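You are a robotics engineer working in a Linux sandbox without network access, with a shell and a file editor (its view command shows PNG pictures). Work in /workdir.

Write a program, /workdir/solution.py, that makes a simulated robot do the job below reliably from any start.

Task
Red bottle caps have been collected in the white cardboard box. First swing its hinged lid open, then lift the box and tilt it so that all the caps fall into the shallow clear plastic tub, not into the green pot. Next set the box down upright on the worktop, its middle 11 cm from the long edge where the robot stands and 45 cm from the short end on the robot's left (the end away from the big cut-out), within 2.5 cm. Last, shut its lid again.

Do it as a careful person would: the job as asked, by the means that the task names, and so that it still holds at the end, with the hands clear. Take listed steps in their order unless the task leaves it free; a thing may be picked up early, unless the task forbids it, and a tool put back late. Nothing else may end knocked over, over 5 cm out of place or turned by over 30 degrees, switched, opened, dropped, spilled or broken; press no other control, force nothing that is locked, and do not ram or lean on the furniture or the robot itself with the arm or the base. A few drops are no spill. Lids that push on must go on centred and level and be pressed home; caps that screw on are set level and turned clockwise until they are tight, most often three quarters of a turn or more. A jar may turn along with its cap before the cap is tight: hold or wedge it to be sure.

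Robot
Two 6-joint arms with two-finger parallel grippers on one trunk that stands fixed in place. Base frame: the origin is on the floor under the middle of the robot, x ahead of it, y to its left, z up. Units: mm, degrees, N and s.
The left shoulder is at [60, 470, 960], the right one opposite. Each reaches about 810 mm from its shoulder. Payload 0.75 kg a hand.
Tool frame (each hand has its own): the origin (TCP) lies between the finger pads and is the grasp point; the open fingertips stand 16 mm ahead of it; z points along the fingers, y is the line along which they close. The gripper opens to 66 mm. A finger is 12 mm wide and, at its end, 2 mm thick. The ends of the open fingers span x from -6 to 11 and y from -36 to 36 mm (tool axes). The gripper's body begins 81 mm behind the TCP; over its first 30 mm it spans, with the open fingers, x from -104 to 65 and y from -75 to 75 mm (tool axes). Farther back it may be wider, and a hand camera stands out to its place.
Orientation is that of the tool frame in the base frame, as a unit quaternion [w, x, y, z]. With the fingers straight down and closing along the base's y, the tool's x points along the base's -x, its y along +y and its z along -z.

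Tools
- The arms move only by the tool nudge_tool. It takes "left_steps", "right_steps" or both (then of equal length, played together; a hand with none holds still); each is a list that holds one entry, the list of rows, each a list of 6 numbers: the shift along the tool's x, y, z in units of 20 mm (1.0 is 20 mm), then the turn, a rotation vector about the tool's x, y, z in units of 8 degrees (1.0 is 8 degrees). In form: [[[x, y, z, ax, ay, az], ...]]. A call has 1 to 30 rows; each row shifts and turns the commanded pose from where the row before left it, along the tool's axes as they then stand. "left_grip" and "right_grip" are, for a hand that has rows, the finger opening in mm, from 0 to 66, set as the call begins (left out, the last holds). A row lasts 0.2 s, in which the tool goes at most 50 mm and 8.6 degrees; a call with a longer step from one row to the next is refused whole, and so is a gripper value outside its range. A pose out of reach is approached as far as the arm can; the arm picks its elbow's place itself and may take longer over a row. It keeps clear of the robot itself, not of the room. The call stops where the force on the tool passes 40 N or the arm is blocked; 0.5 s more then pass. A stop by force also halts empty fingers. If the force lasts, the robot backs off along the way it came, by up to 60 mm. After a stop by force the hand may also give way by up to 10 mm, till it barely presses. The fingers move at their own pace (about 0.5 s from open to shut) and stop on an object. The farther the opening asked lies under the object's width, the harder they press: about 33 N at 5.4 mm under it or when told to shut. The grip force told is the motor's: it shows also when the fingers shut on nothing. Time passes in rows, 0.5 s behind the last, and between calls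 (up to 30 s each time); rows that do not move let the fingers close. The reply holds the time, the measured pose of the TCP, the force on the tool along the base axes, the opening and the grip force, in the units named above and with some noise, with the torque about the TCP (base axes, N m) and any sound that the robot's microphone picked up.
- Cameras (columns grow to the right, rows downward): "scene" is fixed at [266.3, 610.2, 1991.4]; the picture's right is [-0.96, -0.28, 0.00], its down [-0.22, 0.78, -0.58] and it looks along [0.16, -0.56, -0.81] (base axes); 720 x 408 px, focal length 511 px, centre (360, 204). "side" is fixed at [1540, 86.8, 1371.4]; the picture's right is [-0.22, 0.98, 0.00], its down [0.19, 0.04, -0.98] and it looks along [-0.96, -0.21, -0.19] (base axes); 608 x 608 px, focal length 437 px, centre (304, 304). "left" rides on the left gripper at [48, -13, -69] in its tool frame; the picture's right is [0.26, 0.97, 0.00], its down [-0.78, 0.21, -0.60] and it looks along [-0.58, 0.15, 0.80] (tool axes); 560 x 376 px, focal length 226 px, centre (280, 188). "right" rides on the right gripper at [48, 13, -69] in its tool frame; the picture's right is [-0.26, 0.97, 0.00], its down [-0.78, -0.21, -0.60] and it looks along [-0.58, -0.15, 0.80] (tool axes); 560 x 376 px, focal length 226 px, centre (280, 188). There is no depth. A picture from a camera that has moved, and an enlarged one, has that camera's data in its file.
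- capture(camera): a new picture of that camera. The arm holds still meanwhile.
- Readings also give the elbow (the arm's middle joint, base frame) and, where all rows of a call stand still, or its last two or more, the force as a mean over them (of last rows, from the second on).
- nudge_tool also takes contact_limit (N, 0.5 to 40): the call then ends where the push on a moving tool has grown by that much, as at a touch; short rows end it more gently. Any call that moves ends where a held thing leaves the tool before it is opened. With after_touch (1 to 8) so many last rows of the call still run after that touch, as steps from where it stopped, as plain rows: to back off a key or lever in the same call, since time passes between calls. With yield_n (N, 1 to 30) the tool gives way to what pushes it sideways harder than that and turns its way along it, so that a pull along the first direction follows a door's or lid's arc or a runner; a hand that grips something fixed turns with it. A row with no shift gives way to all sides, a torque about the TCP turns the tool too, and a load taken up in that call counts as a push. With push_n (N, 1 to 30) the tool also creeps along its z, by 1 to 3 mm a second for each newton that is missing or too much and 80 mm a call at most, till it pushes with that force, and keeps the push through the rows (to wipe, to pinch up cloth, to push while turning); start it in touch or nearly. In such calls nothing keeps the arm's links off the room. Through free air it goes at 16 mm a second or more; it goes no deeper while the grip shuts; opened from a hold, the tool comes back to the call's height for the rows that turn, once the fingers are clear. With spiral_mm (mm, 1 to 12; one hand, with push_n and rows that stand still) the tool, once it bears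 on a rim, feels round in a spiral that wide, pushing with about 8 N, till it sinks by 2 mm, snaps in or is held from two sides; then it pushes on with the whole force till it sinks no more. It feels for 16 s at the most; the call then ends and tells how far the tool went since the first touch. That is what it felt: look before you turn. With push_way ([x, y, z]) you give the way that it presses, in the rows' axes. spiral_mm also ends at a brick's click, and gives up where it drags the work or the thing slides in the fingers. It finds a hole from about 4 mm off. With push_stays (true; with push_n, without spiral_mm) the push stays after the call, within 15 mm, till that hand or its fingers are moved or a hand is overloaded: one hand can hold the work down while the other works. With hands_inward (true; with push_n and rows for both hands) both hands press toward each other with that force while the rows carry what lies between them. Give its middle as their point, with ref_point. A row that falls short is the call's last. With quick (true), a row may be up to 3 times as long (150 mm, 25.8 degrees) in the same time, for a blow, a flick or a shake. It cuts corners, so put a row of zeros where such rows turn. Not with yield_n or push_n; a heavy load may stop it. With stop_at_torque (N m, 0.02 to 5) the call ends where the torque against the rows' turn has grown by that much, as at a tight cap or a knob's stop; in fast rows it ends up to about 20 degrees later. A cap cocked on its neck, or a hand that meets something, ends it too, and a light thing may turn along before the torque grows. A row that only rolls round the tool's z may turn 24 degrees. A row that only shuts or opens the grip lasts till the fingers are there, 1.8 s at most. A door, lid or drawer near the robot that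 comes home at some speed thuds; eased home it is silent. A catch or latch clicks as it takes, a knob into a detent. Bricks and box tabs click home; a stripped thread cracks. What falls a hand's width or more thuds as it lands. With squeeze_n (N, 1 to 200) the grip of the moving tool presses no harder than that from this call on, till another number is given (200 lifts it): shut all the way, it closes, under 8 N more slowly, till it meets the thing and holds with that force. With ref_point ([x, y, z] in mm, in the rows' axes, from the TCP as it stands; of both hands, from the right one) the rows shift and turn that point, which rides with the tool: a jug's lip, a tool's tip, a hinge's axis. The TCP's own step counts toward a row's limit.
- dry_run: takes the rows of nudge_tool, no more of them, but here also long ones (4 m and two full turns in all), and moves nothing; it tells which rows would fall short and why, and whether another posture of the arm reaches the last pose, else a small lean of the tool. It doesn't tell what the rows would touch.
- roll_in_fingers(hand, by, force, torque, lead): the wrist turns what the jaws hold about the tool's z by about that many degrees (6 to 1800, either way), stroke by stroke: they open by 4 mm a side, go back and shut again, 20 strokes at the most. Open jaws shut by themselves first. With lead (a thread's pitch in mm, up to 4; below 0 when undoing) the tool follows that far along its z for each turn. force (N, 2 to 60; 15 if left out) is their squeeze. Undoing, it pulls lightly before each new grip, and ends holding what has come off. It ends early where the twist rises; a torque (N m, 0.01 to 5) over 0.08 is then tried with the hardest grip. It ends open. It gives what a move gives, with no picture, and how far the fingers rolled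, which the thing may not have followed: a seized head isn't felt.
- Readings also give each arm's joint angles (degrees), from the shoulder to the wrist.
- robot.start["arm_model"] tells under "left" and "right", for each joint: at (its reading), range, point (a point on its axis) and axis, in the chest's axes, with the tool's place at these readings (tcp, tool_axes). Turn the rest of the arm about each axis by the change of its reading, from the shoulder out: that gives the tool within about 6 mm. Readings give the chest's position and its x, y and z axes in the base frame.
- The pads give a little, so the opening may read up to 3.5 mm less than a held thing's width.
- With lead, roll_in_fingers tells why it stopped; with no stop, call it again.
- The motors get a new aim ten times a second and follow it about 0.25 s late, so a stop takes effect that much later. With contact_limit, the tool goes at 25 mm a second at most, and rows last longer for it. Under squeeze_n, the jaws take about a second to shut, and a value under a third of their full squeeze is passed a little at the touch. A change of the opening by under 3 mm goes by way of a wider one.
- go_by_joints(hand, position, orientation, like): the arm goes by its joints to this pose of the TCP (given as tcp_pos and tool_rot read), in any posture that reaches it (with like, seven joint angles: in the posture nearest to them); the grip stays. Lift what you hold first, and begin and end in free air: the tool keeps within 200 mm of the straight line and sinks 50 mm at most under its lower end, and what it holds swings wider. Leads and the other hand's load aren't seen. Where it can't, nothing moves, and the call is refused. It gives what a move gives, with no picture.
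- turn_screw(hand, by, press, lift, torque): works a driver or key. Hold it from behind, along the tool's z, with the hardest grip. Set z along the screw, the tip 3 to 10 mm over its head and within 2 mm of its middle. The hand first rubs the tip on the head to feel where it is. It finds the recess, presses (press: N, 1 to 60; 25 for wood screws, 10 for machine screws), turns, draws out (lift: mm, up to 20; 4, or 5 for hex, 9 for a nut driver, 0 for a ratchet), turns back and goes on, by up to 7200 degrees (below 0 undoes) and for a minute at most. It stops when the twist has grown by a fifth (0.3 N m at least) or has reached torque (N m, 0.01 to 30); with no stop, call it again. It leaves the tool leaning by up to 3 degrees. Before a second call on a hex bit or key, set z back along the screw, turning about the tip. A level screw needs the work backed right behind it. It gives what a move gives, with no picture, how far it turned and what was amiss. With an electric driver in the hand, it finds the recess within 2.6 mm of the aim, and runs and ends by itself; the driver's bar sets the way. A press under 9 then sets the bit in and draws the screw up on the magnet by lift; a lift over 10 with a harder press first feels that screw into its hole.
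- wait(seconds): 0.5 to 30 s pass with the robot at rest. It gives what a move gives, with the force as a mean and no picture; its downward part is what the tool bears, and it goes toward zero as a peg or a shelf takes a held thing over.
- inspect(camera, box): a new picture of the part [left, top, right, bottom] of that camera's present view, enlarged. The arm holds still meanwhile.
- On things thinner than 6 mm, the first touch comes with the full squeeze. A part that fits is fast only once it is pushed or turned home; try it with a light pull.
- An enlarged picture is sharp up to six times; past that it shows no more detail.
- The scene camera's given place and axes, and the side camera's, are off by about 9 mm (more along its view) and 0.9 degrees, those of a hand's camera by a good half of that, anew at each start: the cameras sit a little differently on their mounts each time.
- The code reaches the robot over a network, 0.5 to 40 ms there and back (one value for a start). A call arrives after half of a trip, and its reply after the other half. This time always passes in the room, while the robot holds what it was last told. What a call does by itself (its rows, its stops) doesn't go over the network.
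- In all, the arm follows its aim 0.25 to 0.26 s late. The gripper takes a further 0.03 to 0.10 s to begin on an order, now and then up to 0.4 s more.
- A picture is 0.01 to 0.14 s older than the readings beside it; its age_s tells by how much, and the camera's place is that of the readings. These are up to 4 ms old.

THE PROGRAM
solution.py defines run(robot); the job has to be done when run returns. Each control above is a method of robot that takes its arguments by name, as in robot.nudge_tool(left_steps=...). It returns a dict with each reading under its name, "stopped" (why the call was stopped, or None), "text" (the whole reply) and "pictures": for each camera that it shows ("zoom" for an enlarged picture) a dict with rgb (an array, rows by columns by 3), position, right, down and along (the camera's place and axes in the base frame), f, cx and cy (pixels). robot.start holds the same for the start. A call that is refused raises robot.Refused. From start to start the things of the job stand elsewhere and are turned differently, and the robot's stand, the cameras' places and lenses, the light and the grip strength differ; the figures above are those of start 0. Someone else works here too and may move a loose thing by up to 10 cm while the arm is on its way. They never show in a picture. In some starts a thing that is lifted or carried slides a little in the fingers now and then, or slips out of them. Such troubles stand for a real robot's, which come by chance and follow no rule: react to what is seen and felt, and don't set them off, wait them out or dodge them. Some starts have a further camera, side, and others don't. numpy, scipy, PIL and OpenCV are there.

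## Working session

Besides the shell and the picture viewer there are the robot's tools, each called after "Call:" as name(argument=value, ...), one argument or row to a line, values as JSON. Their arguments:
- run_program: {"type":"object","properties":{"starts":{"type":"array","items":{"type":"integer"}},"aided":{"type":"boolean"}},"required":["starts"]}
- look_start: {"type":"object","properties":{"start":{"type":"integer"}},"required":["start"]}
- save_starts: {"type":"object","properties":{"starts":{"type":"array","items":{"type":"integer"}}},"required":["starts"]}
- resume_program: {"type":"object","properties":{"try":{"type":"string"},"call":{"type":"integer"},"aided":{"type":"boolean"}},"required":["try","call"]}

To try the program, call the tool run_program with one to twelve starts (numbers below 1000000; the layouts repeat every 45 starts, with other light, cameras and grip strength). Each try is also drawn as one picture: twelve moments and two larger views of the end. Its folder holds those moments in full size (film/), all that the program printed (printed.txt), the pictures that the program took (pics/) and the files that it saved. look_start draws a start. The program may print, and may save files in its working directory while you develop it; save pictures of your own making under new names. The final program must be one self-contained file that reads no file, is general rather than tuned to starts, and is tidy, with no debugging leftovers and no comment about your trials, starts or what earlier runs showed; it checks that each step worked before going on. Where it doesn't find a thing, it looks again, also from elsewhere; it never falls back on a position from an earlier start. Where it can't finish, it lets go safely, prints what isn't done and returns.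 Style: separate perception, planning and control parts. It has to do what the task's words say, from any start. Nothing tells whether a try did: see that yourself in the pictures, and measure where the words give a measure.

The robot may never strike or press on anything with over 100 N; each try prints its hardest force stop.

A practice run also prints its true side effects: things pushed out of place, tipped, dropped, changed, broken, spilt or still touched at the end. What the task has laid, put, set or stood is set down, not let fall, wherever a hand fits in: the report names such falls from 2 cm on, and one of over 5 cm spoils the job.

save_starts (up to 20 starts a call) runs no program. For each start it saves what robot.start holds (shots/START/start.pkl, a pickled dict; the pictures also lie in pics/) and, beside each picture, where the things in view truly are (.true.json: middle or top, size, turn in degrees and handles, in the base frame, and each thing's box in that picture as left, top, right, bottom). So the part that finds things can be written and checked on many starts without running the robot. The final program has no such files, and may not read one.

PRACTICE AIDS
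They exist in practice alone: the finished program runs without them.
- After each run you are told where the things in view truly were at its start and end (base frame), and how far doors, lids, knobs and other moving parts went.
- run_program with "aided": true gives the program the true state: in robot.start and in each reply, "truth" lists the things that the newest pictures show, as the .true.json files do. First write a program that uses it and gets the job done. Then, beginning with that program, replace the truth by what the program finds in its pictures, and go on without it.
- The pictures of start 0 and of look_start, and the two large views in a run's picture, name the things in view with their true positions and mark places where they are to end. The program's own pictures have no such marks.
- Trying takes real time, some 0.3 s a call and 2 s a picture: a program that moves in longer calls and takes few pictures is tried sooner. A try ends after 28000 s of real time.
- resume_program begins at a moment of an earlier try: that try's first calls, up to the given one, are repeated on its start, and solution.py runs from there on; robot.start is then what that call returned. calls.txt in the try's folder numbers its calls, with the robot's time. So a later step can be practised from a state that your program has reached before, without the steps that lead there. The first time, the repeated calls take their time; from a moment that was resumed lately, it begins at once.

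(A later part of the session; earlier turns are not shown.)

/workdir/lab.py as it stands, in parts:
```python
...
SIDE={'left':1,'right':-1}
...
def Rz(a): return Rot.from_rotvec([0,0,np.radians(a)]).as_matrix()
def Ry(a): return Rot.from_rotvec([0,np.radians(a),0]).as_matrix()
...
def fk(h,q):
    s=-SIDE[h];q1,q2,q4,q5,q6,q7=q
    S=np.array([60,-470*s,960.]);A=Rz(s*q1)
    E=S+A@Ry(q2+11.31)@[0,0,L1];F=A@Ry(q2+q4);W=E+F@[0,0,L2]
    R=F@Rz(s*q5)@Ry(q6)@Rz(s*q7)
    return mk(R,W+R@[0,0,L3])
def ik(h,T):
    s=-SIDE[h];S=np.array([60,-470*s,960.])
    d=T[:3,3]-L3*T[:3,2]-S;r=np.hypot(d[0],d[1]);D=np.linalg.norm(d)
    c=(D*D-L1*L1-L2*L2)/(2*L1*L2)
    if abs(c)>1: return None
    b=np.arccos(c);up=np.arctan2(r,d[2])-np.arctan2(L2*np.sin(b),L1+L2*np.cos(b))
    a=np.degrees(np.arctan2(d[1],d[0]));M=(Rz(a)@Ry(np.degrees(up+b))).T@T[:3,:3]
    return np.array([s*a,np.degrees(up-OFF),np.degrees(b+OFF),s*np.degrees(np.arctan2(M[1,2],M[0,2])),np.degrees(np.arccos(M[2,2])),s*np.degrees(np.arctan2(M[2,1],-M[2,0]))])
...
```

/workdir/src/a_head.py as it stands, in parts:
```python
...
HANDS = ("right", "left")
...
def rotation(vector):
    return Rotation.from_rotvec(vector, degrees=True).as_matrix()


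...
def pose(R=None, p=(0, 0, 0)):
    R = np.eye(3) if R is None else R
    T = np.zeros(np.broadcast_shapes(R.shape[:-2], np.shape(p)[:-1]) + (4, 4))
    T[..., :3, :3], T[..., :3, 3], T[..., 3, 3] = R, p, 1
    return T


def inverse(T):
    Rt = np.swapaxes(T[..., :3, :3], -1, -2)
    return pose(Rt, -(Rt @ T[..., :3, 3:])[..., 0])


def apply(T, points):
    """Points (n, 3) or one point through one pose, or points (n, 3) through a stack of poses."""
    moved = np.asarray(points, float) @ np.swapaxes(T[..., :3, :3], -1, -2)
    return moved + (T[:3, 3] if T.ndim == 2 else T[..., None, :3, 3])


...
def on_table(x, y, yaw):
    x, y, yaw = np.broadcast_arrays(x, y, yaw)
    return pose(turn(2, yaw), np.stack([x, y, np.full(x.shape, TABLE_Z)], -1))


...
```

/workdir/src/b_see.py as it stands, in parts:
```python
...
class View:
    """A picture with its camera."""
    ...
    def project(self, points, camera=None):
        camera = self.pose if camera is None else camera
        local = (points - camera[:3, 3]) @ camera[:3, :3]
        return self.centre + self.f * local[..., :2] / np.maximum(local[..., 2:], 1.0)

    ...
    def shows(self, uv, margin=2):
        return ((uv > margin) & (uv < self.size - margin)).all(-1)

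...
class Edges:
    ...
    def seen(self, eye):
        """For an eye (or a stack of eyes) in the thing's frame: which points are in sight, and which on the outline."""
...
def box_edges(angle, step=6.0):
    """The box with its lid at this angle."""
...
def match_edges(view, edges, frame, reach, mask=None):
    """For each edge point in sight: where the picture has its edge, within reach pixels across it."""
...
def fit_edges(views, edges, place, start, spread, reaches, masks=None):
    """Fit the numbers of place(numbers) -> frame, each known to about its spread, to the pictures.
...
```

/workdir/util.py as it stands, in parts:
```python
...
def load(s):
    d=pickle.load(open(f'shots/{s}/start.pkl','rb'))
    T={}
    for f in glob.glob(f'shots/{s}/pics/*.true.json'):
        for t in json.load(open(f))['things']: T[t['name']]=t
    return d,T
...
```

Call:
run_program(
  starts=[1,3,8,12],
  aided=true,
)

```text
start 1: the program ran to its end; ended at 174 s after 97 calls; force stops 0; side effects: none; picture: runs/011_start1/film.png
truly, at the start (base frame, mm): white hinge box lid middle [473.0, -100.0, 1020.0], turned to -0.0 degrees (shut 0.0, open 150.0); white hinge box middle [476.0, -100.0, 969.0], turned -90.0 degrees; plastic drip tub middle [391.0, 143.0, 945.0], turned 173.0 degrees; near worktop back strip top [393.0, -305.0, 920.0], turned 90.0 degrees; empty parts tub middle [556.0, -420.0, 955.0], turned 90.0 degrees
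truly, at the end (base frame, mm): white hinge box lid middle [473.0, -100.0, 1020.0], turned to -0.0 degrees (shut 0.0, open 150.0); white hinge box middle [476.0, -100.0, 969.0], turned -90.0 degrees; plastic drip tub middle [391.0, 143.0, 945.0], turned 173.0 degrees; near worktop back strip top [393.0, -305.0, 920.0], turned 90.0 degrees; empty parts tub middle [556.0, -420.0, 955.0], turned 90.0 degrees
truly, parts that move: white hinge box lid turns from 0 (shut) to 150 (open) degrees: -0 at the start, -0 to -0 on the way, -0 at the end; pull-out oak board slides from 0 (shut) to 300 (open) mm: 0 at the start, 0 to 0 on the way, 0 at the end
] [-1.3  1.4 -0.1] F [1.5, 1.0, -7.4] gap 66.0 0.1 q [ 31.  -3.  88.  45.  53. 103.]  
 t 88.4 p [ 306. -468. 1156.] err [ 5.2  2.  -2.5] [ 0.2  0.2 -0. ] F [10.0, 1.3, 5.5] gap 66.0 0.1 q [  0. -18.  90.   0. 108.   0.]  
left t 92.2 p [ 366.   22. 1145.] err [-0.7  3.3 -5.5] [ 1.4 -0.4  0.1] F [-20.6, 18.3, -12.7] gap 66.0 0.0 q [40. 32. 39. 46. 94. 44.]  
left t 97.4 p [ 304. -103. 1068.] err [  2.2  -4.  -26.9] [2.7 0.7 0. ] F [7.1, -21.4, 2.6] gap 66.0 0.1 q [ 70.  20.  79. -25.  26. 131.]  
left t 101.0 p [ 410.  -66. 1154.] err [-1.3 -0.9 -6.6] [ 1.1 -0.6 -0.1] F [-15.1, 16.8, -9.2] gap 66.0 0.0 q [ 53.  22.  63.  23.  35. 124.]  
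left t 112.0 p [ 392.  -30. 1143.] err [-0.2 -0.9 -6. ] [0.6 0.2 0.1] F [-3.6, 17.9, -4.0] gap 66.0 0.1 q [ 74.  30.  58. -71.  69. -89.]  
left t 115.8 p [ 464.  -44. 1116.] err [  1.1  -6.4 -31.6] [2.9 1.4 0.4] F [7.7, -14.9, 0.0] gap 66.0 0.1 q [  58.   28.   58.  -32.   41. -138.]  
left t 118.0 p [ 427.  -57. 1164.] err [ -0.2  -2.3 -14.5] [ 1.1  0.7 -0.1] F [-6.7, 17.5, -9.2] gap 66.0 0.1 q [  65.   28.   52.  -45.   50. -137.]  
left t 129.9 p [ 385.  -79. 1097.] err [  1.1  -6.5 -27.5] [ 2.8  0.4 -0.4] F [14.0, -20.0, 3.5] gap 66.0 0.1 q [ 56.  22.  74.  25.  26. 106.]  
left t 133.1 p [ 377.  -85. 1070.] err [-2.7 -0.1 -7.9] [0.9 0.2 0.3] F [-17.1, 22.9, -9.9] gap 66.0 0.0 q [54. 34. 49. 23. 60. 76.]  
left t 137.9 p [ 404. -107. 1134.] err [  4.   -7.3 -39.2] [ 3.4  1.3 -0.1] F [3.3, -4.3, -4.7] gap 66.0 0.1 q [ 61.  34.  42.  -8.  49. 154.]  
left t 144.9 p [ 358.    5. 1066.] err [  1.3  -1.8 -16. ] [2.  0.7 0.6] F [-0.8, -0.5, -3.1] gap 66.0 0.0 q [50. 34. 43. 21. 91. 20.]  
left t 148.1 p [ 319.  -52. 1080.] err [  2.6  -3.7 -27.3] [ 2.8  1.1 -0.3] F [14.7, -23.1, 7.7] gap 66.0 0.1 q [58. 32. 44. 16. 80. 57.]  
left t 151.9 p [ 463.  -51. 1134.] err [-1.5 -1.2 -8.1] [ 1.5 -0.3 -0.4] F [-16.7, 14.6, -6.4] gap 66.0 0.0 q [ 41.  37.  42.  50.  58. 108.]  
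left t 155.3 p [ 410.  -20. 1125.] err [  6.   -6.4 -25.9] [2.4 1.6 0.4] F [20.2, -18.1, 5.7] gap 66.0 0.0 q [39. 33. 49. 57. 74. 65.]  
left t 165.8 p [ 430.  -26. 1159.] err [  4.8  -6.1 -25.7] [2.1 1.5 0.4] F [9.2, -16.2, 1.7] gap 66.0 0.0 q [  58.   15.   75.  -38.   26. -144.]  
 t 167.8 p [ 398.  -28. 1195.] err [  3.   -8.  -29.7] [2.9 1.1 0.3] F [0.3, -0.4, -9.3] gap 66.0 0.1 q [  62.   13.   72.  -36.   33. -146.]  
 t 174.4 p [ 306.  469. 1156.] err [ 5.6 -0.7 -2.5] [ 0.1  0.2 -0.6] F [11.7, -1.5, 8.8] gap 66.0 0.1 q [  0. -18.  90.  -0. 108.  -0.]

start 3: the program ran to its end; ended at 218 s after 101 calls; force stops 0; side effects: none; picture: runs/011_start3/film.png
truly, at the start (base frame, mm): white hinge box lid middle [417.0, -21.0, 1020.0], turned to -0.0 degrees (shut 0.0, open 150.0); white hinge box middle [420.0, -21.0, 969.0], turned -90.0 degrees; plastic drip tub middle [369.0, 161.0, 945.0], turned -2.0 degrees; near worktop back strip top [393.0, -305.0, 920.0], turned 90.0 degrees; empty parts tub middle [500.0, -341.0, 955.0], turned 90.0 degrees
truly, at the end (base frame, mm): white hinge box lid middle [417.0, -21.0, 1020.0], turned to -0.0 degrees (shut 0.0, open 150.0); white hinge box middle [420.0, -21.0, 969.0], turned -90.0 degrees; plastic drip tub middle [369.0, 161.0, 945.0], turned -2.0 degrees; near worktop back strip top [393.0, -305.0, 920.0], turned 90.0 degrees; empty parts tub middle [500.0, -341.0, 955.0], turned 90.0 degrees
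truly, parts that move: white hinge box lid turns from 0 (shut) to 150 (open) degrees: -0 at the start, -0 to -0 on the way, -0 at the end; pull-out oak board slides from 0 (shut) to 300 (open) mm: 0 at the start, 0 to 0 on the way, 0 at the end
 [-2.7  1.2 -0.1] F [0.3, -1.0, -9.7] gap 66.0 0.1 q [ 53.  23.  46.  11. 115.  15.]  
 t 113.1 p [ 306. -466. 1156.] err [ 5.7  4.3 -2.3] [0.2 0.7 0.1] F [11.2, 0.9, 11.4] gap 66.0 0.1 q [  1. -18.  90.   0. 109.   0.]  
left t 119.7 p [ 446.    4. 1111.] err [-0.4  2.4 -6.4] [ 1.6 -0.1 -0.2] F [-14.4, 15.8, -4.7] gap 66.0 0.0 q [ 44.  21.  66.  26.  48. 149.]  
left t 134.8 p [ 400.  -23. 1086.] err [  4.3  -3.9 -23.2] [2.5 1.2 0.3] F [9.8, -18.9, 2.6] gap 66.0 0.1 q [  61.   18.   77.  -31.   37. -161.]  
left t 148.3 p [ 491.   86. 1127.] err [  4.9  -4.8 -19.3] [ 1.7  1.1 -0.5] F [17.7, -8.9, 2.1] gap 66.0 0.0 q [ 28.  16.  81.  67.  48. 123.]  
left t 151.6 p [ 368.  -21. 1085.] err [-1.2  2.3 -4.8] [0.7 0.6 0.3] F [-11.5, 14.8, -5.9] gap 66.0 0.0 q [ 51.  17.  76.  27.  46. 101.]  
left t 156.2 p [ 530.  100. 1146.] err [ 0.7 -0.7 -3.6] [ 0.9 -0.1 -0.1] F [-21.9, 8.3, -7.8] gap 66.0 0.0 q [ 22.  25.  63.  66.  63. 134.]  
left t 162.0 p [ 346.   64. 1114.] err [ 2.2  0.3 -3.1] [0.7 0.3 0.5] F [-21.3, 18.4, -13.9] gap 66.0 0.1 q [ 41.  30.  44.  38. 105.  32.]  
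left t 164.7 p [ 384.   18. 1089.] err [-0.4 -1.  -2.7] [ 0.8 -1.1 -0.8] F [4.8, -3.3, 7.4] gap 66.0 0.1 q [38. 29. 58. 53. 82. 58.]  
left t 168.0 p [ 300.   -4. 1091.] err [  2.5  -3.5 -17.3] [ 2.   0.9 -0.3] F [11.2, -14.7, 5.6] gap 66.0 0.1 q [57.  6. 90. 26. 40. 79.]  
left t 174.9 p [ 346.  116. 1135.] err [-0.7 -0.8 -3.4] [ 0.4 -0.1 -0. ] F [-7.9, 18.9, -12.2] gap 66.0 0.0 q [ 66.  15.  64. -37.  96. -51.]  
left t 180.8 p [ 268.   26. 1120.] err [-2.4  0.6 -4.4] [ 1.2 -0.3 -0.1] F [-8.1, 13.7, -6.9] gap 66.0 0.0 q [58. 16. 59. 16. 88. 54.]  
left t 190.3 p [ 369.    9. 1170.] err [  4.   -7.7 -19.8] [1.7 0.9 0.5] F [7.9, -20.1, 7.8] gap 66.0 0.0 q [  69.   10.   78.  -53.   50. -128.]  
left t 194.2 p [ 442.   95. 1151.] err [-1.6 -1.9 -3.3] [ 0.7 -0.5 -0.5] F [-14.9, 19.1, -14.7] gap 66.0 0.1 q [  54.   19.   55.  -26.   78. -104.]  
left t 206.4 p [ 493.   47. 1148.] err [-1.9 -1.1 -0.2] [ 0.7 -0.8 -0.6] F [4.1, -3.5, 6.8] gap 66.0 0.1 q [ 33.  24.  58.  45.  58. 146.]  
left t 209.6 p [ 375.  -46. 1102.] err [  4.9  -4.9 -24.3] [2.3 1.2 0.4] F [16.1, -22.5, 9.0] gap 66.0 0.0 q [ 56.  22.  62.   8.  52. 132.]  
 t 211.5 p [ 345.  -47. 1137.] err [  4.7  -5.7 -29.4] [2.7 1.  0.2] F [-0.6, 1.1, -9.5] gap 66.0 0.1 q [ 60.  20.  59.   5.  58. 136.]  
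 t 217.6 p [ 307.  470. 1154.] err [ 6.5  0.  -3.9] [-0.3  0.2  0.1] F [12.6, -1.0, 9.3] gap 66.0 0.0 q [ -0. -18.  91.   0. 108.  -0.]

start 8: the program ran to its end; ended at 218 s after 102 calls; force stops 0; side effects: none; picture: runs/011_start8/film.png
truly, at the start (base frame, mm): white hinge box lid middle [544.0, 25.0, 1020.0], turned to -0.0 degrees (shut 0.0, open 150.0); white hinge box middle [544.0, 28.0, 969.0], turned 0.0 degrees; plastic drip tub middle [403.0, 253.0, 945.0], turned -118.0 degrees; near worktop back strip top [443.0, -155.0, 920.0], turned 90.0 degrees; empty parts tub middle [601.0, -270.0, 955.0], turned 90.0 degrees
truly, at the end (base frame, mm): white hinge box lid middle [544.0, 25.0, 1020.0], turned to -0.0 degrees (shut 0.0, open 150.0); white hinge box middle [544.0, 28.0, 969.0], turned 0.0 degrees; plastic drip tub middle [403.0, 253.0, 945.0], turned -118.0 degrees; near worktop back strip top [443.0, -155.0, 920.0], turned 90.0 degrees; empty parts tub middle [601.0, -270.0, 955.0], turned 90.0 degrees
truly, parts that move: white hinge box lid turns from 0 (shut) to 150 (open) degrees: -0 at the start, -0 to -0 on the way, -0 at the end; pull-out oak board slides from 0 (shut) to 300 (open) mm: 0 at the start, 0 to 0 on the way, 0 at the end
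0.0 q [ 59.  37.  34. -44.  90. -80.]  
 t 110.6 p [ 305. -470. 1157.] err [ 4.5  0.  -0.7] [-0.3  0.1  0.3] F [11.6, 1.5, 9.6] gap 66.0 0.1 q [  0. -18.  90.  -0. 109.  -0.]  
left t 115.0 p [ 555.  159. 1162.] err [-2.8  1.3 -4.8] [ 1.   0.  -0.5] F [-18.9, 5.8, -6.2] gap 66.0 0.0 q [14. 24. 68. 80. 66. 92.]  
left t 118.6 p [ 563.   55. 1111.] err [-1.   1.5 -5.1] [ 0.7  0.6 -0.6] F [-23.7, 14.4, -8.5] gap 66.0 0.1 q [ 31.  36.  43.  35.  60. 139.]  
left t 132.9 p [ 498.   64. 1178.] err [  5.3  -6.4 -20.5] [1.7 1.4 0.5] F [11.5, -11.3, 4.2] gap 66.0 0.1 q [  49.   14.   70.  -31.   40. -154.]  
left t 136.5 p [ 511.  131. 1171.] err [-2.  -1.5 -2.3] [ 0.8  0.3 -0.4] F [-12.8, 13.2, -9.3] gap 66.0 0.0 q [  48.   14.   67.  -38.   58. -110.]  
left t 139.8 p [ 451.    3. 1152.] err [-0.  -2.3 -4.1] [ 0.5  0.3 -0. ] F [-6.4, 14.9, -3.1] gap 66.0 0.0 q [  67.   31.   56.  -72.   68. -122.]  
left t 153.3 p [ 455.  -30. 1158.] err [  3.2  -8.2 -28.3] [ 3.1  1.1 -0.4] F [10.8, -19.1, 7.3] gap 66.0 0.0 q [ 57.  29.  45. -22.  57. 162.]  
left t 165.3 p [ 496.  148. 1114.] err [  3.4  -6.6 -14.7] [1.2 1.1 0.2] F [13.3, -15.8, 4.4] gap 66.0 0.1 q [ 49.   9.  85. -50.  49. -78.]  
left t 176.7 p [ 464.  -17. 1100.] err [ 1.5  1.2 -5.3] [1.5 0.1 0.1] F [-12.3, 17.0, -6.1] gap 66.0 0.1 q [ 54.  24.  63. -20.  42. 148.]  
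left t 187.7 p [ 503.  122. 1085.] err [-0.3 -3.6 -2.5] [ 0.4 -0.1 -0.3] F [-4.2, 4.6, -1.3] gap 66.0 0.2 q [ 50.  26.  59. -37.  74. -70.]  
left t 192.6 p [ 476.    2. 1180.] err [ 0.1 -2.  -6.2] [0.8 0.5 0. ] F [-12.7, 24.3, -11.6] gap 66.0 0.1 q [  62.   34.   37.  -52.   69. -148.]  
left t 197.9 p [ 459.   84. 1094.] err [ 2.  -2.6  0.4] [ 0.4 -0.3 -0.8] F [3.2, -4.7, 5.2] gap 66.0 0.1 q [ 62.  37.  46. -59.  93. -59.]  
left t 202.3 p [ 568.  101. 1075.] err [  2.9  -4.3 -31.3] [2.7 2.5 0.1] F [0.7, -0.8, -6.1] gap 66.0 0.0 q [  41.   34.   44.  -17.   66. -125.]  
left t 205.7 p [ 490.   89. 1139.] err [  4.3  -6.9 -18.7] [1.7 1.2 0. ] F [12.7, -18.8, 4.9] gap 66.0 0.1 q [  55.   16.   75.  -58.   54. -100.]  
left t 209.8 p [ 584.  138. 1092.] err [ 0.  -0.4 -2.2] [ 0.9  0.  -0.1] F [-21.8, 14.3, -11.7] gap 66.0 0.1 q [  33.   31.   48.   -2.   64. -128.]  
 t 211.9 p [ 559.  133. 1108.] err [  5.3  -5.5 -26.1] [ 2.   2.1 -0.4] F [0.5, -0.6, -7.2] gap 66.0 0.2 q [  35.   29.   47.   -2.   69. -126.]  
 t 217.7 p [ 308.  470. 1157.] err [ 7.7 -0.2 -1.2] [-0.   0.3 -0.5] F [12.2, -0.6, 9.5] gap 66.0 0.1 q [  0. -18.  90.   0. 109.  -0.]

start 12: the program ran to its end; ended at 208 s after 103 calls; force stops 0; side effects: none; picture: runs/011_start12/film.png
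truly, at the start (base frame, mm): white hinge box lid middle [490.0, -87.0, 1020.0], turned to -0.0 degrees (shut 0.0, open 150.0); white hinge box middle [487.0, -87.0, 969.0], turned 90.0 degrees; plastic drip tub middle [417.0, 130.0, 945.0], turned -76.0 degrees; near worktop back strip top [393.0, -305.0, 920.0], turned 90.0 degrees; empty parts tub middle [562.0, -420.0, 955.0], turned 90.0 degrees
truly, at the end (base frame, mm): white hinge box lid middle [490.0, -87.0, 1020.0], turned to -0.0 degrees (shut 0.0, open 150.0); white hinge box middle [487.0, -87.0, 969.0], turned 90.0 degrees; plastic drip tub middle [417.0, 130.0, 945.0], turned -76.0 degrees; near worktop back strip top [393.0, -305.0, 920.0], turned 90.0 degrees; empty parts tub middle [562.0, -420.0, 955.0], turned 90.0 degrees
truly, parts that move: white hinge box lid turns from 0 (shut) to 150 (open) degrees: -0 at the start, -0 to -0 on the way, -0 at the end; pull-out oak board slides from 0 (shut) to 300 (open) mm: 0 at the start, 0 to 0 on the way, 0 at the end
6.5] gap 66.1 0.0 q [  65.   12.   65.  -57.   83. -108.]  
 t 96.7 p [ 305. -469. 1156.] err [ 4.3  0.6 -2.4] [-0.3  0.5  0.6] F [12.4, 1.0, 7.8] gap 66.1 0.0 q [  0. -18.  90.  -0. 109.  -0.]  
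left t 100.0 p [ 403.   18. 1166.] err [ 0.1  1.6 -4.5] [ 1.2 -0.5 -0.1] F [-11.9, 11.3, -4.8] gap 66.1 0.0 q [38. 14. 77. 68. 54. 63.]  
left t 110.2 p [ 490.   -2. 1114.] err [ 1.   2.1 -4.9] [0.5 0.4 0.3] F [-7.9, 12.8, -2.7] gap 66.1 0.1 q [  51.   21.   71.  -23.   28. -135.]  
left t 121.4 p [ 480.  -10. 1152.] err [-1.2 -2.9 -4.8] [ 0.9 -0.4 -0.3] F [-22.5, 13.4, -8.5] gap 66.1 0.0 q [34. 38. 41. 64. 68. 95.]  
left t 133.4 p [ 518.  -26. 1081.] err [  3.8  -3.8 -29.7] [2.2 1.6 0.4] F [8.7, -10.6, -1.5] gap 66.1 0.0 q [  49.   36.   47.   -7.   47. -149.]  
left t 148.4 p [ 420. -119. 1071.] err [ 1.4  0.8 -5.2] [ 1.  -0.3 -0.1] F [-6.5, 12.7, -3.2] gap 66.1 0.1 q [ 64.  41.  41. -23.  49. 151.]  
left t 161.2 p [ 458.  -38. 1109.] err [  2.8  -7.5 -28.1] [2.2 1.2 0. ] F [11.7, -24.5, 4.5] gap 66.1 0.0 q [  64.   35.   48.  -50.   60. -113.]  
left t 164.3 p [ 380. -103. 1156.] err [ 0.5 -0.4 -6.8] [0.7 0.3 0.6] F [-7.3, 24.1, -7.4] gap 66.1 0.1 q [  74.   35.   46.  -60.   56. -148.]  
left t 168.4 p [ 483.   23. 1066.] err [  1.2  -6.1 -24.2] [ 2.8  0.8 -0.2] F [12.5, -19.4, 3.0] gap 66.1 0.0 q [ 55.  25.  69. -38.  47. -87.]  
left t 171.0 p [ 440.   34. 1100.] err [  1.4  -5.7 -21.6] [ 1.9  0.8 -0.2] F [10.5, -16.9, 2.0] gap 66.1 0.1 q [ 63.  20.  75. -58.  56. -70.]  
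left t 175.6 p [ 466.  -35. 1158.] err [-2.3 -0.8 -5.8] [0.8 0.  0.3] F [-13.0, 19.3, -8.9] gap 66.1 0.0 q [  59.   29.   48.  -33.   51. -141.]  
left t 189.4 p [ 475.  -38. 1110.] err [  2.8  -6.9 -27.7] [ 2.5  1.2 -0.2] F [15.2, -17.0, 3.1] gap 66.1 0.1 q [ 48.  24.  68.  20.  26. 153.]  
left t 192.9 p [ 390.  -96. 1109.] err [ 1.2  0.6 -6.3] [ 0.8 -0.   0.2] F [-12.7, 20.3, -9.0] gap 66.1 0.0 q [ 58.  31.  49.   8.  50. 114.]  
left t 195.4 p [ 436.  -84. 1124.] err [-2.5 -0.5 -7.6] [ 1.5 -0.2 -0.6] F [-14.3, 19.0, -8.3] gap 66.1 0.0 q [ 54.  33.  45.  10.  48. 136.]  
left t 198.5 p [ 523.   26. 1131.] err [  5.2  -6.6 -24.4] [ 2.2  1.  -0.5] F [17.4, -13.5, 3.0] gap 66.1 0.1 q [ 37.  22.  69.  48.  32. 145.]  
 t 200.5 p [ 496.   29. 1169.] err [  8.5  -3.7 -26.5] [2.  1.6 0.1] F [3.6, -1.2, -5.0] gap 66.1 0.0 q [ 39.  17.  70.  40.  34. 155.]  
 t 207.9 p [ 306.  468. 1154.] err [ 5.5 -2.2 -3.6] [-0.3  0.2  0. ] F [12.1, -0.7, 6.7] gap 66.1 0.2 q [  0. -18.  91.   0. 108.   0.]
```

```bash
cd /workdir
cat > t2.py <<'E'
import pickle,lab
exec(open('src/a_head.py').read()+open('src/b_see.py').read())
np.set_printoptions(suppress=True,linewidth=200,precision=1)
def draw(v,edges,T,col=(255,0,0),im=None):
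    im=v.rgb.copy() if im is None else im
    vis,_=edges.seen(apply(inverse(T),v.pose[:3,3]))
    for u in v.project(apply(T,edges.points))[vis]:
        if v.shows(u): im[int(u[1]),int(u[0])]=col
    return im
E=box_edges(0);res=[];ims=[]
for s in (1,3,8,12):
    d=pickle.load(open(f'runs/011_start{s}/data.pkl','rb'));B=d['truth']['white hinge box']
    box=on_table(*B['centre'][:2],B['yaw']-90)
    for h,C,r,pic in d['views']:
        v=View(pic);M=lab.pose(r,h)
        mask=cv2.dilate((cv2.GaussianBlur(v.rgb.mean(2),(0,0),2)<0).astype(np.float32),np.ones((5,5)))
        def place(n): 
            D=M@pose(rotation(n[3:]),n[:3])@inverse(M)
            return inverse(D)@box
        best=None
        for a,b in itertools.product((-4,0,4),repeat=2):
            n,met=fit_edges([v],E,place,[0,0,0,a,b,0],[15,15,15,6,6,6],(14,8,4,2.5))
            if best is None or met>best[1]: best=n,met
        n,met=best;ims.append(draw(v,E,place(n)))
        q=np.delete(r[h+'_joint angles'],2);Tt=M@pose(rotation(n[3:]),n[:3])
        qt=lab.ik(h,Tt)
        res.append((s,h,q,lab.ik(h,C),M,Tt,met))
        if s in(1,3): print(s,h[0],round(met,2),'tool',n,'base',M[:3,:3]@n[:3],M[:3,:3]@n[3:],'dq',None if qt is None else qt-q)
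pickle.dump(res,open('res.pkl','wb'))
cv2.imwrite('v/a.png',np.vstack([np.hstack(ims[i*3:i*3+3]) for i in range(2)])[...,::-1])
E
python3 t2.py
```

```text
1 r 0.81 tool [-6.  -6.4 19.7  1.7 -6.7  1.3] base [ -3.4  10.5 -18.5] [-6.4 -1.3 -2.7] dq [ 3.7 -0.4  0.7 -7.9 -3.4  5.1]
1 r 0.83 tool [ 11.4 -21.6  -7.2  -0.2   4.8  -2.5] base [-11.8  19.8  10.8] [ 0.2 -5.2  1.5] dq [  4.    0.2   0.5 -10.4  -0.9   8.1]
1 r 0.65 tool [  7.4 -10.8  -9.5  -0.9   4.8   0.3] base [ 2.1  9.6 12.9] [-1.5 -4.5 -1.2] dq [ 2.2  1.5 -2.9 -5.4  1.1  2.5]
1 r 0.97 tool [  5.7 -17.2 -12.6  -0.4   6.6  -0.3] base [-5.9 16.  14. ] [-0.5 -6.5 -0.7] dq [ 4.   0.4  0.2 -8.8 -0.6  6.2]
1 r 0.91 tool [ 4.9 -0.3  8.9 -4.5 -4.   0.4] base [ 0.6  9.2 -4.2] [-2.7 -3.5 -4.1] dq [ 3.5  0.1  0.2 -8.2 -2.5  5.4]
1 r 0.67 tool [-14.7  -7.9  19.8  -2.5  -6.1   0.6] base [ -7.6  13.  -21. ] [-6.2  0.3 -2.1] dq [ 3.4 -1.6  2.7 -7.4 -4.1  3.8]
1 r 0.49 tool [-7.9 -3.   3.8  1.4  4.4  4.5] base [-0.8  4.9 -7.9] [ 1.9 -5.5 -2.7] dq [ 1.8 -2.3  7.6 -4.4 -4.9  9.3]
1 r 0.41 tool [ 10.3  -0.7 -12.9   2.1   0.4  -1.8] base [-6.9 -2.4 14.8] [-0.5 -0.6  2.7] dq [ -0.6  -2.2  -0.4   8.6   0.  -10.4]
1 r 0.2 tool [ 5.4 -2.3  6.9  5.   2.6 -1.6] base [ 7.7 -4.8 -0.5] [-1.9 -5.3  1.6] dq [ 0.2 -0.8  4.1 -7.  -2.8  3.8]
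1 r 0.19 tool [-16.4  -2.5   6.    3.7  -2.8   2.6] base [  1.5   9.9 -14.5] [ 4.7 -0.8  2.6] dq [-0.1 -1.   3.8  0.2 -6.1  5. ]
1 r 0.26 tool [-3.5 -1.8  0.5  3.5  6.2  2.1] base [ 0.2  2.6 -3. ] [ 0.2 -7.4  1. ] dq [ 1.3 -0.9  6.1 -6.9 -2.5  7.5]
1 r 0.41 tool [ 4.7 -5.4  0.1 -0.8  0.4  1.6] base [0.8 7.  1.3] [ 0.7 -0.7 -1.5] dq [ 0.8  1.6 -2.5 -1.1  1.4  2.2]
1 r 0.67 tool [-0.4  5.5  8.4  2.5 -6.6  0.6] base [ 0.9  8.2 -5.7] [-3.  -5.6 -3. ] dq [ 4.2 -0.1  0.6 -8.3 -3.2  6.2]
1 r 0.92 tool [ -2.3 -11.1  14.   -1.1  -4.8  -1.9] base [ -6.1  11.4 -12.5] [-4.7 -1.6 -1.5] dq [ 3.9 -0.2  0.3 -8.9 -3.3  6.1]
1 l 0.67 tool [ 7.   1.9 -8.   0.6  1.2  2.5] base [-3.9  8.   6.1] [-1.5 -0.6 -2.4] dq [-0.7 -1.7  2.1  1.4  0.8 -3.2]
1 l 0.58 tool [ 1.9 -1.1 -5.   0.4 -0.3  2. ] base [-3.3  2.1  3.9] [ 0.7 -1.8 -0.7] dq [ 0.5 -0.9  0.8 -1.9  0.2  0.2]
1 l 0.88 tool [ 3.7 -3.2 -4.2 -0.2  0.   1.9] base [0.2 1.8 6.2] [ 0.7 -1.4 -1.1] dq [-0.2 -0.1 -1.1 -0.2  1.5 -1.5]
1 l 0.46 tool [ 24.5  13.9  21.    5.9 -11.6   4.9] base [ 26.7 -12.1  19.3] [ 7.1 11.8  2.1] dq None
1 l 0.46 tool [ 6.9  4.   0.4  4.1 -1.   3.5] base [ 1.3 -5.2  6. ] [ 4.9 -1.8  1.7] dq [ 1.5  3.7 -7.9 -2.6  7.8 -2.5]
1 l 0.81 tool [ 3.4 -6.6 -2.9  1.6 -0.   1.9] base [2.1 5.9 5. ] [ 2.  -1.3  0.6] dq [-0.  -0.3 -0.3 -1.   1.6 -1.4]
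1 l 0.67 tool [ 5.  -2.  -4.6 -0.2  0.3  2.1] base [-2.6  0.8  6.5] [ 0.6 -1.6 -1.3] dq [ 0.1 -0.7 -0.2 -0.4  1.  -1.5]
1 l 0.52 tool [ 5.5 -0.5 -6.4  0.2  0.9  2.2] base [-5.2  2.1  6.2] [-0.4 -1.  -2.1] dq [ 0.  -1.3  1.2  1.   0.2 -2.7]
1 l 0.7 tool [ 2.1 -3.9 -4.9  0.3 -0.3  1.8] base [0.6 2.6 6. ] [ 1.1 -1.4 -0.7] dq [-0.1 -0.3 -0.7 -0.3  1.1 -1.7]
1 l 0.57 tool [ 8.7  1.7 -6.5  1.   0.9  2.5] base [-5.5  8.4  4.5] [-0.7  0.3 -2.7] dq [-0.6 -2.3  3.2  1.4 -0.  -3.3]
1 l 0.68 tool [ 6.6 -0.3 -5.3 -0.   0.6  2.1] base [-6.5  2.5  4.9] [-0.  -0.5 -2.1] dq [ 0.3 -1.2  1.   0.3  0.4 -1.8]
1 l 0.64 tool [ 4.9 -2.6 -6.3 -0.5  0.6  1.9] base [1.  3.3 7.7] [-0.4 -1.5 -1.5] dq [-0.6  0.3 -1.8  0.5  1.7 -1.5]
1 l 0.68 tool [ 5.  -1.7 -8.7  0.   1.6  2. ] base [-0.7  5.8  8.4] [-1.5 -0.9 -1.9] dq [-0.8 -0.3 -0.6  1.7  1.9 -2.2]
1 l 0.6 tool [ 7.8 -0.2  1.5  2.5 -1.5  3.1] base [ 2.9 -3.1  6.8] [ 3.7 -1.6  1.4] dq [ 1.   1.7 -4.6 -0.6  5.5 -3. ]
3 r 0.4 tool [ -1.4   5.6 -18.3   0.6   4.9   4. ] base [-12.8  -9.2  10.9] [ 5.7 -2.8 -0. ] dq [ 1.3 -5.2  8.  -5.4 -4.4  9.4]
3 r 0.32 tool [  4.7  10.1 -11.9   0.6   1.2   0.7] base [-6.  -9.1 12.1] [ 1.2 -0.9  0.5] dq [ 0.4 -3.1  2.9 -0.8 -0.6  1. ]
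3 r 0.34 tool [  0.1  -4.2 -14.8   0.7   6.4   3.2] base [-7.5 -2.1 13.3] [ 3.7 -4.5 -4.2] dq [ 1.8 -5.   7.3 -5.3 -7.6  7.7]
3 r 0.44 tool [  0.1 -14.    6.9  -3.2  -0.8   1. ] base [-10.8   6.3  -9.4] [-0.2 -1.9 -2.9] dq [ 3.  -1.2  3.9 -6.8 -4.   7.5]
3 r 0.35 tool [ -0.2  11.  -14.3   0.1   3.    4.2] base [ -4.4 -10.1  14.3] [ 4.6 -1.7 -1.7] dq [ 0.2 -5.5  7.7 -1.7 -4.3  6.1]
3 r 0.82 tool [14.1  5.2 -1.4 -2.9  1.   4.6] base [-0.7  9.4 11.8] [ 3.2  1.3 -4.4] dq [ 1.6  0.2 -1.4 -2.9 -1.9  7.6]
3 r 0.4 tool [  4.4 -12.7  -4.9   3.6  -0.8  -5.2] base [ 5.2 10.4  8.3] [ 0.4 -0.4  6.3] dq [-0.5  0.8 -3.1  2.1 -1.3 -6.6]
3 r 0.47 tool [  6.6  -2.1 -18.2  -4.    0.9   1. ] base [-11.6  -4.1  15.1] [ 1.8 -3.  -2.5] dq [ 2.6 -3.   3.  -7.8 -1.4  8.3]
3 r 0.72 tool [ 6.   0.9 -3.  -3.1  2.2  4.6] base [-2.1  0.9  6.4] [ 4.4  1.8 -3.6] dq [ 0.9 -1.4  2.4  4.9 -4.6  0.2]
3 r 0.67 tool [10.5 11.9  0.1 -2.9 -2.7  4.2] base [-7.  12.7  6.4] [ 2.3 -1.  -5.2] dq [ 2.8 -0.8  0.6 -3.6 -3.8  8.2]
3 r 0.58 tool [-0.4 10.7  5.9  1.9 -3.4  6. ] base [-7.2  9.9 -0.6] [-1.6 -1.9 -6.7] dq [ 2.7 -2.2  2.4 -2.8 -4.3  7.9]
3 r 0.25 tool [ 4.   4.2  7.3  0.7 -5.8  8. ] base [ 8.3 -0.9 -4.3] [ 4.1  8.6 -2.5] dq [-3.   2.5 -4.4 11.5  5.4 -3.3]
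3 r 0.72 tool [-0.1 -4.2 -8.   2.2  3.6  5.6] base [-3.6  3.1  7.7] [ 4.3 -3.3 -4.4] dq [ 1.4 -3.6  5.9 -2.7 -5.5  7.9]
3 r 0.51 tool [-1.3 13.8  2.8  1.7 -4.   6. ] base [-8.6 11.2 -0.7] [ 0.3 -3.8 -6.3] dq [ 2.8 -2.4  3.5 -2.7 -5.1  7.7]
3 l 0.72 tool [ 9.2  1.7 -7.6  1.2  1.9 -0.3] base [-1.  -0.3 12. ] [-1.5 -1.2  1.2] dq [ 0.4 -1.3  0.5 -0.8 -1.5  1.5]
3 l 0.61 tool [ 11.2   6.7 -12.   -0.8   2.4  -0.4] base [-10.3  -4.8  13.6] [-2.2 -0.8 -1.1] dq [ 1.  -1.5  0.7 -0.6 -1.3  1.3]
3 l 0.52 tool [  1.2   7.2 -11.8   3.5   2.4   1.5] base [-8.3  7.8  7.9] [-0.1 -3.   3.3] dq [ 0.8 -4.5  5.5  0.9 -5.2 -2.5]
3 l 0.53 tool [  4.7  -4.9 -10.1   4.1   2.8  -0.9] base [-0.1  3.  11.8] [-4.7 -1.2  1.5] dq [-0.3 -3.   4.5  4.1 -5.7 -2.8]
3 l 0.58 tool [ 4.6 -2.4 -6.5  1.7  1.4 -0.3] base [3.7 5.6 4.8] [-0.3 -0.4  2.1] dq [-0.5 -1.3  1.4 -0.1 -1.7  0.3]
3 l 0.5 tool [ 1.5 -7.  -4.9  1.8 -1.1 -0.5] base [-0.7 -3.1  8.1] [-1.6  0.   1.4] dq [-0.  -1.   0.4  1.  -1.5  1. ]
3 l 0.72 tool [ 7.5 -4.7 -1.8  2.1 -1.6 -0.1] base [-2.9 -2.7  8.1] [-0.8 -1.3  2.2] dq [ 0.7 -2.4  2.5 -0.4 -3.2  0.6]
3 l 0.67 tool [12.1 -5.7 -7.   2.6 -0.7  0.2] base [-8.4 -3.  12.2] [-1.8 -1.6  1.1] dq [ 1.8 -1.8  1.  -2.7 -2.6  3.4]
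3 l 0.61 tool [ -2.3  -4.3 -10.6  -2.1  -1.8  -0.5] base [-10.   -2.3   5.6] [-2.1 -1.2 -1.2] dq [ 1.4 -2.5  2.6 -0.1 -2.1  1.7]
3 l 0.71 tool [ 10.2 -10.1  -3.3   1.9  -2.1  -0.1] base [-10.8  -6.8   7.5] [-2.  -1.7  1. ] dq [ 2.  -2.1  1.8 -1.2 -3.3  2.2]
3 l 0.74 tool [  8.6   8.9 -11.1  -1.8   0.9  -0.2] base [-10.8  -6.2  11. ] [-1.2 -0.  -1.7] dq [ 1.1 -0.6 -1.1  1.1  0.  -1. ]
3 l 0.72 tool [  0.6   2.  -10.4  -2.5   0.3  -0.4] base [-5.2 -0.5  9.2] [-2.  -1.3 -0.9] dq [ 0.4 -2.2  2.2  0.1 -2.2  0.7]
3 l 0.57 tool [ 1.3 12.6 -9.7  3.   3.1  2.1] base [-12.1   2.8  10.1] [-0.9 -4.1  2.3] dq [ 1.5 -5.6  7.7 -0.8 -6.8 -2. ]
3 l 0.72 tool [14.2 -1.1 -7.2  1.5  0.8 -0.2] base [-5.5 -6.4 13.5] [-1.3 -1.   0.6] dq [ 1.2 -0.3 -1.4 -1.9 -0.1  2.4]
```

View /workdir/v/a.png

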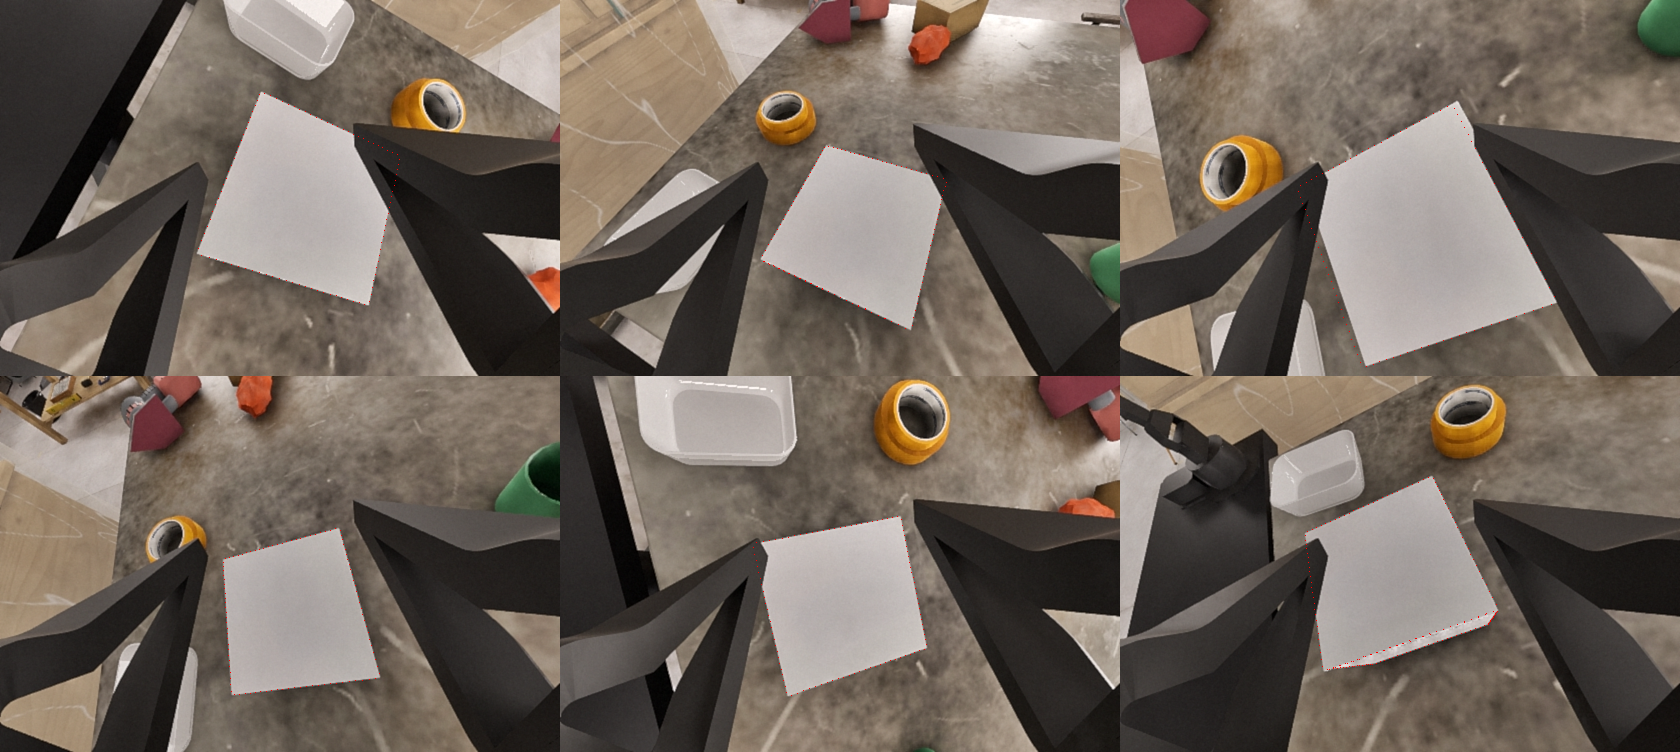

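```bash
cd /workdir && cat > t3.py <<'E'
import pickle,lab,sys
exec(open('src/a_head.py').read()+open('src/b_see.py').read())
np.set_printoptions(suppress=True,linewidth=200,precision=1)
def fmask(v,M,gap):
    m=np.zeros(v.white.shape,np.uint8)
    for sg in(-1,1):
        y=gap/2+1
        P=[(x,sg*yy,z) for z,x0,x1,y0,y1 in((16,-4,9,0,2),(-40,-20,23,4,23),(-55,-26,29,6,27)) for x in(x0,x1) for yy in(y+y0,y+y1)]
        P=np.array(P,float);P=(P[:,None]+4*np.r_[np.eye(3),-np.eye(3)]).reshape(-1,3)
        uv=np.clip(v.project(apply(M,P)),-5000,5000)
        cv2.fillConvexPoly(m,cv2.convexHull(uv.astype(np.int32)),1)
    return m.astype(np.float32)
E=box_edges(0)
def gravity(h,q):
    q1,q2,q4,q5,q6,q7=q;T=lab.fk(h,q);u=np.sin(np.radians(q2+11.3));f=np.sin(np.radians(q2+q4));a=lab.Rz(-lab.SIDE[h]*q1)
    t=T[:3,2]@a[:,0]
    F=a@lab.Ry(q2+q4);ax5=F[:,2]*-lab.SIDE[h];ax6=(F@lab.Rz(-lab.SIDE[h]*q5))[:,1]
    tq=np.cross(T[:3,2],[0,0,-1])
    return np.array([0,0.6*u+0.4*f+0.12*t,(0.4*f+0.12*t)/.5,tq@ax5,tq@ax6,0])
for s in (1,3,8,12):
    d=pickle.load(open(f'runs/011_start{s}/data.pkl','rb'));B=d['truth']['white hinge box']
    box=on_table(*B['centre'][:2],B['yaw']-90)
    for hand in HANDS:
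        V=[]
        for h,C,r,pic in d['views']:
            if h!=hand: continue
            v=View(pic);M=lab.pose(r,h);q=lab.ik(h,M);V.append((v,M,q,fmask(v,M,66),inverse(M)@v.pose,np.sign(lab.ik(h,C)-q),gravity(h,q)))
        def cam(x,w): return lab.fk(hand,w[2]+x[:6]+x[12:18]*w[6]+x[18:24]*w[5])@w[4]@pose(rotation(x[9:12]),x[6:9])
        out=[]
        x=np.zeros(24)
        for name,sg,sb,reaches in(('off',1e-3,1e-3,(25,18,12,8,5,3,2)),('grav',2,1e-3,(4,3,2)),('back',2,1,(4,3,2))):
            sp=np.r_[[4]*6,[4]*3,[.5]*3,[sg]*6,[sb]*6]
            for reach in reaches:
                ms=[match_edges(w[0],E,w[0].pose@inverse(cam(x,w))@box,reach*1.2,w[3]) for w in V]
                def f(x): return np.concatenate([((w[0].project(apply(box,m[0]),cam(x,w))-m[1])*m[2]).sum(-1)*np.sqrt(m[3]) for w,m in zip(V,ms)]+[x/sp*3])
                x=least_squares(f,x,loss='cauchy',f_scale=max(.7,reach/3),max_nfev=6).x
            e=[np.median(np.abs(((w[0].project(apply(box,m[0]),cam(x,w))-m[1])*m[2]).sum(-1))) for w,m in zip(V,ms)]
            print(s,hand[0],name,'med px %.2f max %.2f'%(np.mean(e),max(e)),x[:6],x[6:12],x[12:18] if sg>.1 else '',x[18:] if sb>.1 else '')
E
python3 t3.py; python3 -c "
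import pickle,numpy as np
np.set_printoptions(suppress=True,linewidth=200,precision=1)
R=pickle.load(open('res.pkl','rb'))
for j in range(6):
    up=[];dn=[]
    for a,b in zip(R,R[1:]):
        if a[:2]!=b[:2]: continue
        dq=b[3][j]-a[3][j]
        if abs(dq)>6:(up if dq>0 else dn).append(b[2][j]-b[3][j])
    print(j,'up',np.percentile(up,[5,50,95]),'down',np.percentile(dn,[5,50,95]))
"
```

```text
1 r off med px 0.35 max 0.66 [ 3.2  0.3 -0.1 -7.2 -1.7  5.5] [-0.3  1.4 -0.3  0.5  1.2  0. ]  
1 r grav med px 0.36 max 0.60 [ 3.2  0.7  0.1 -7.2 -1.5  5.6] [-0.1  1.3 -0.6  0.2  1.2  0. ] [-0.  -0.3 -0.4 -0.2 -0.5  0. ] 
1 r back med px 0.34 max 0.57 [ 3.2  0.7 -0.2 -7.2 -1.4  5.7] [-0.4  1.3 -0.9  0.1  1.3  0. ] [ 0.  -0.1 -0.2 -0.4 -0.6 -0. ] [-0.  0. -0. -0.  0. -0.]
1 l off med px 0.35 max 0.63 [-0.3  0.2 -0.7  0.2  1.3 -1.9] [-0.1 -1.6 -7.2  0.5 -0.6  0. ]  
1 l grav med px 0.34 max 0.70 [-0.2  0.4 -0.8  0.1  1.1 -1.8] [-0.2 -1.5 -7.1  0.6 -0.6  0. ] [-0.  -0.3  0.2  0.1  0.2 -0. ] 
1 l back med px 0.33 max 0.68 [-0.2  0.5 -0.7  0.2  1.1 -1.8] [-0.1 -1.5 -7.2  0.6 -0.6 -0. ] [-0.  -0.4  0.2  0.1  0.2 -0. ] [ 0.  0.  0.  0. -0. -0.]
3 r off med px 0.57 max 1.00 [ 1.9 -0.4  0.6 -2.7 -3.   7.6] [ 3.9 -2.9 -4.1 -0.   0.6  0. ]  
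3 r grav med px 0.46 max 1.20 [ 1.9 -2.   1.1 -2.7 -3.1  7.6] [ 4.2 -3.6 -1.8  0.2  0.6  0. ] [-0.   1.5 -0.1  0.6  0.2 -0. ] 
3 r back med px 0.40 max 0.98 [ 1.9 -2.2  1.3 -2.7 -3.3  7.6] [ 4.5 -4.3 -0.9  0.1  0.5  0. ] [-0.   1.3 -0.   0.8  0.2  0. ] [-0.  -0.  -0.1  0.1 -0.1 -0.1]
3 l off med px 0.50 max 1.18 [ 0.8 -0.   0.3 -0.3 -2.1 -0. ] [ -1.1   0.5 -11.8  -0.   -0.   -1. ]  
3 l grav med px 0.43 max 0.78 [ 0.8 -0.7  1.3 -0.3 -2.2 -0.1] [ -1.    0.5 -11.1   0.   -0.   -1. ] [-0.   0.8 -1.   0.1  0.1  0. ] 
3 l back med px 0.42 max 0.67 [ 0.8 -0.8  1.3 -0.2 -2.2 -0.1] [ -1.1   0.4 -11.2   0.   -0.   -1. ] [ 0.   0.9 -0.9  0.1  0.1 -0. ] [-0.  -0.  -0.  -0.1 -0.   0. ]
8 r off med px 0.34 max 0.56 [-1.2 -0.4  0.5  2.6  0.3  4.5] [-6.2 -5.7  3.8  0.3  0.3  0.2]  
8 r grav med px 0.31 max 0.47 [-1.3 -0.1 -0.   2.7  0.4  4.6] [-6.7 -5.9  3.9  0.3  0.4  0. ] [ 0.  -0.4  0.5  0.  -0.  -0. ] 
8 r back med px 0.31 max 0.46 [-1.3 -0.2  0.1  2.7  0.4  4.6] [-6.7 -6.   4.   0.3  0.4  0. ] [-0.  -0.3  0.4  0.   0.  -0. ] [-0. -0.  0.  0.  0.  0.]
8 l off med px 0.26 max 0.49 [ 0.1  0.   0.  -0.2 -0.   1.6] [ 0.  -0.7  3.9 -0.2 -0.5 -0. ]  
8 l grav med px 0.26 max 0.46 [ 0.1  0.3  0.  -0.2  0.   1.6] [-0.1 -0.6  3.6 -0.2 -0.5 -0. ] [-0.  -0.2 -0.1 -0.1 -0.   0. ] 
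8 l back med px 0.26 max 0.49 [ 0.1  0.2  0.1 -0.2 -0.   1.6] [-0.1 -0.6  3.8 -0.2 -0.5 -0. ] [-0.  -0.2 -0.2 -0.  -0.   0. ] [ 0. -0. -0. -0. -0.  0.]
12 r off med px 0.67 max 1.42 [-0.1  0.1 -0.6 -0.8  1.5 -2.8] [6.2 0.7 7.8 0.3 0.3 0. ]  
12 r grav med px 0.53 max 1.63 [-0.1  1.6 -2.4 -0.7  2.  -3. ] [6.3 1.2 5.5 0.3 0.1 0. ] [-0.  -1.4  1.6 -0.2 -0.5  0. ] 
12 r back med px 0.48 max 1.54 [-0.2  1.5 -2.7 -0.5  2.  -3.1] [6.1 0.7 5.1 0.1 0.2 0. ] [ 0.  -0.9  1.7 -0.4 -0.3  0. ] [ 0.   0.1  0.  -0.   0.1 -0. ]
12 l off med px 0.32 max 0.61 [ 0.3  0.2 -0.3  0.  -0.7 -0.2] [ 4.1 -0.7 -0.9 -0.1  0.2  0. ]  
12 l grav med px 0.30 max 0.59 [ 0.3 -0.4  0.4 -0.  -0.7 -0.1] [ 4.  -0.9 -0.9 -0.2  0.2  0. ] [-0.   0.6 -0.7 -0.1 -0.1  0. ] 
12 l back med px 0.30 max 0.60 [ 0.3 -0.4  0.4 -0.  -0.7 -0.2] [ 4.1 -0.9 -0.9 -0.2  0.2  0. ] [-0.   0.6 -0.6 -0.1 -0.1 -0. ] [-0.  0. -0. -0. -0. -0.]
0 up [-0.1  0.1  0.2] down [0.2 0.3 0.5]
1 up [-0.1  0.4  1. ] down [1.8 2.3 2.8]
2 up [-0.9 -0.4  0. ] down [-0.8  0.2  1. ]
3 up [-1.3 -0.8 -0.3] down [-0.7 -0.3  0.1]
4 up [-0.5  0.   0.5] down [-0.   0.4  0.8]
5 up [-0.7 -0.1  0.4] down [-0.3  0.3  0.8]
```

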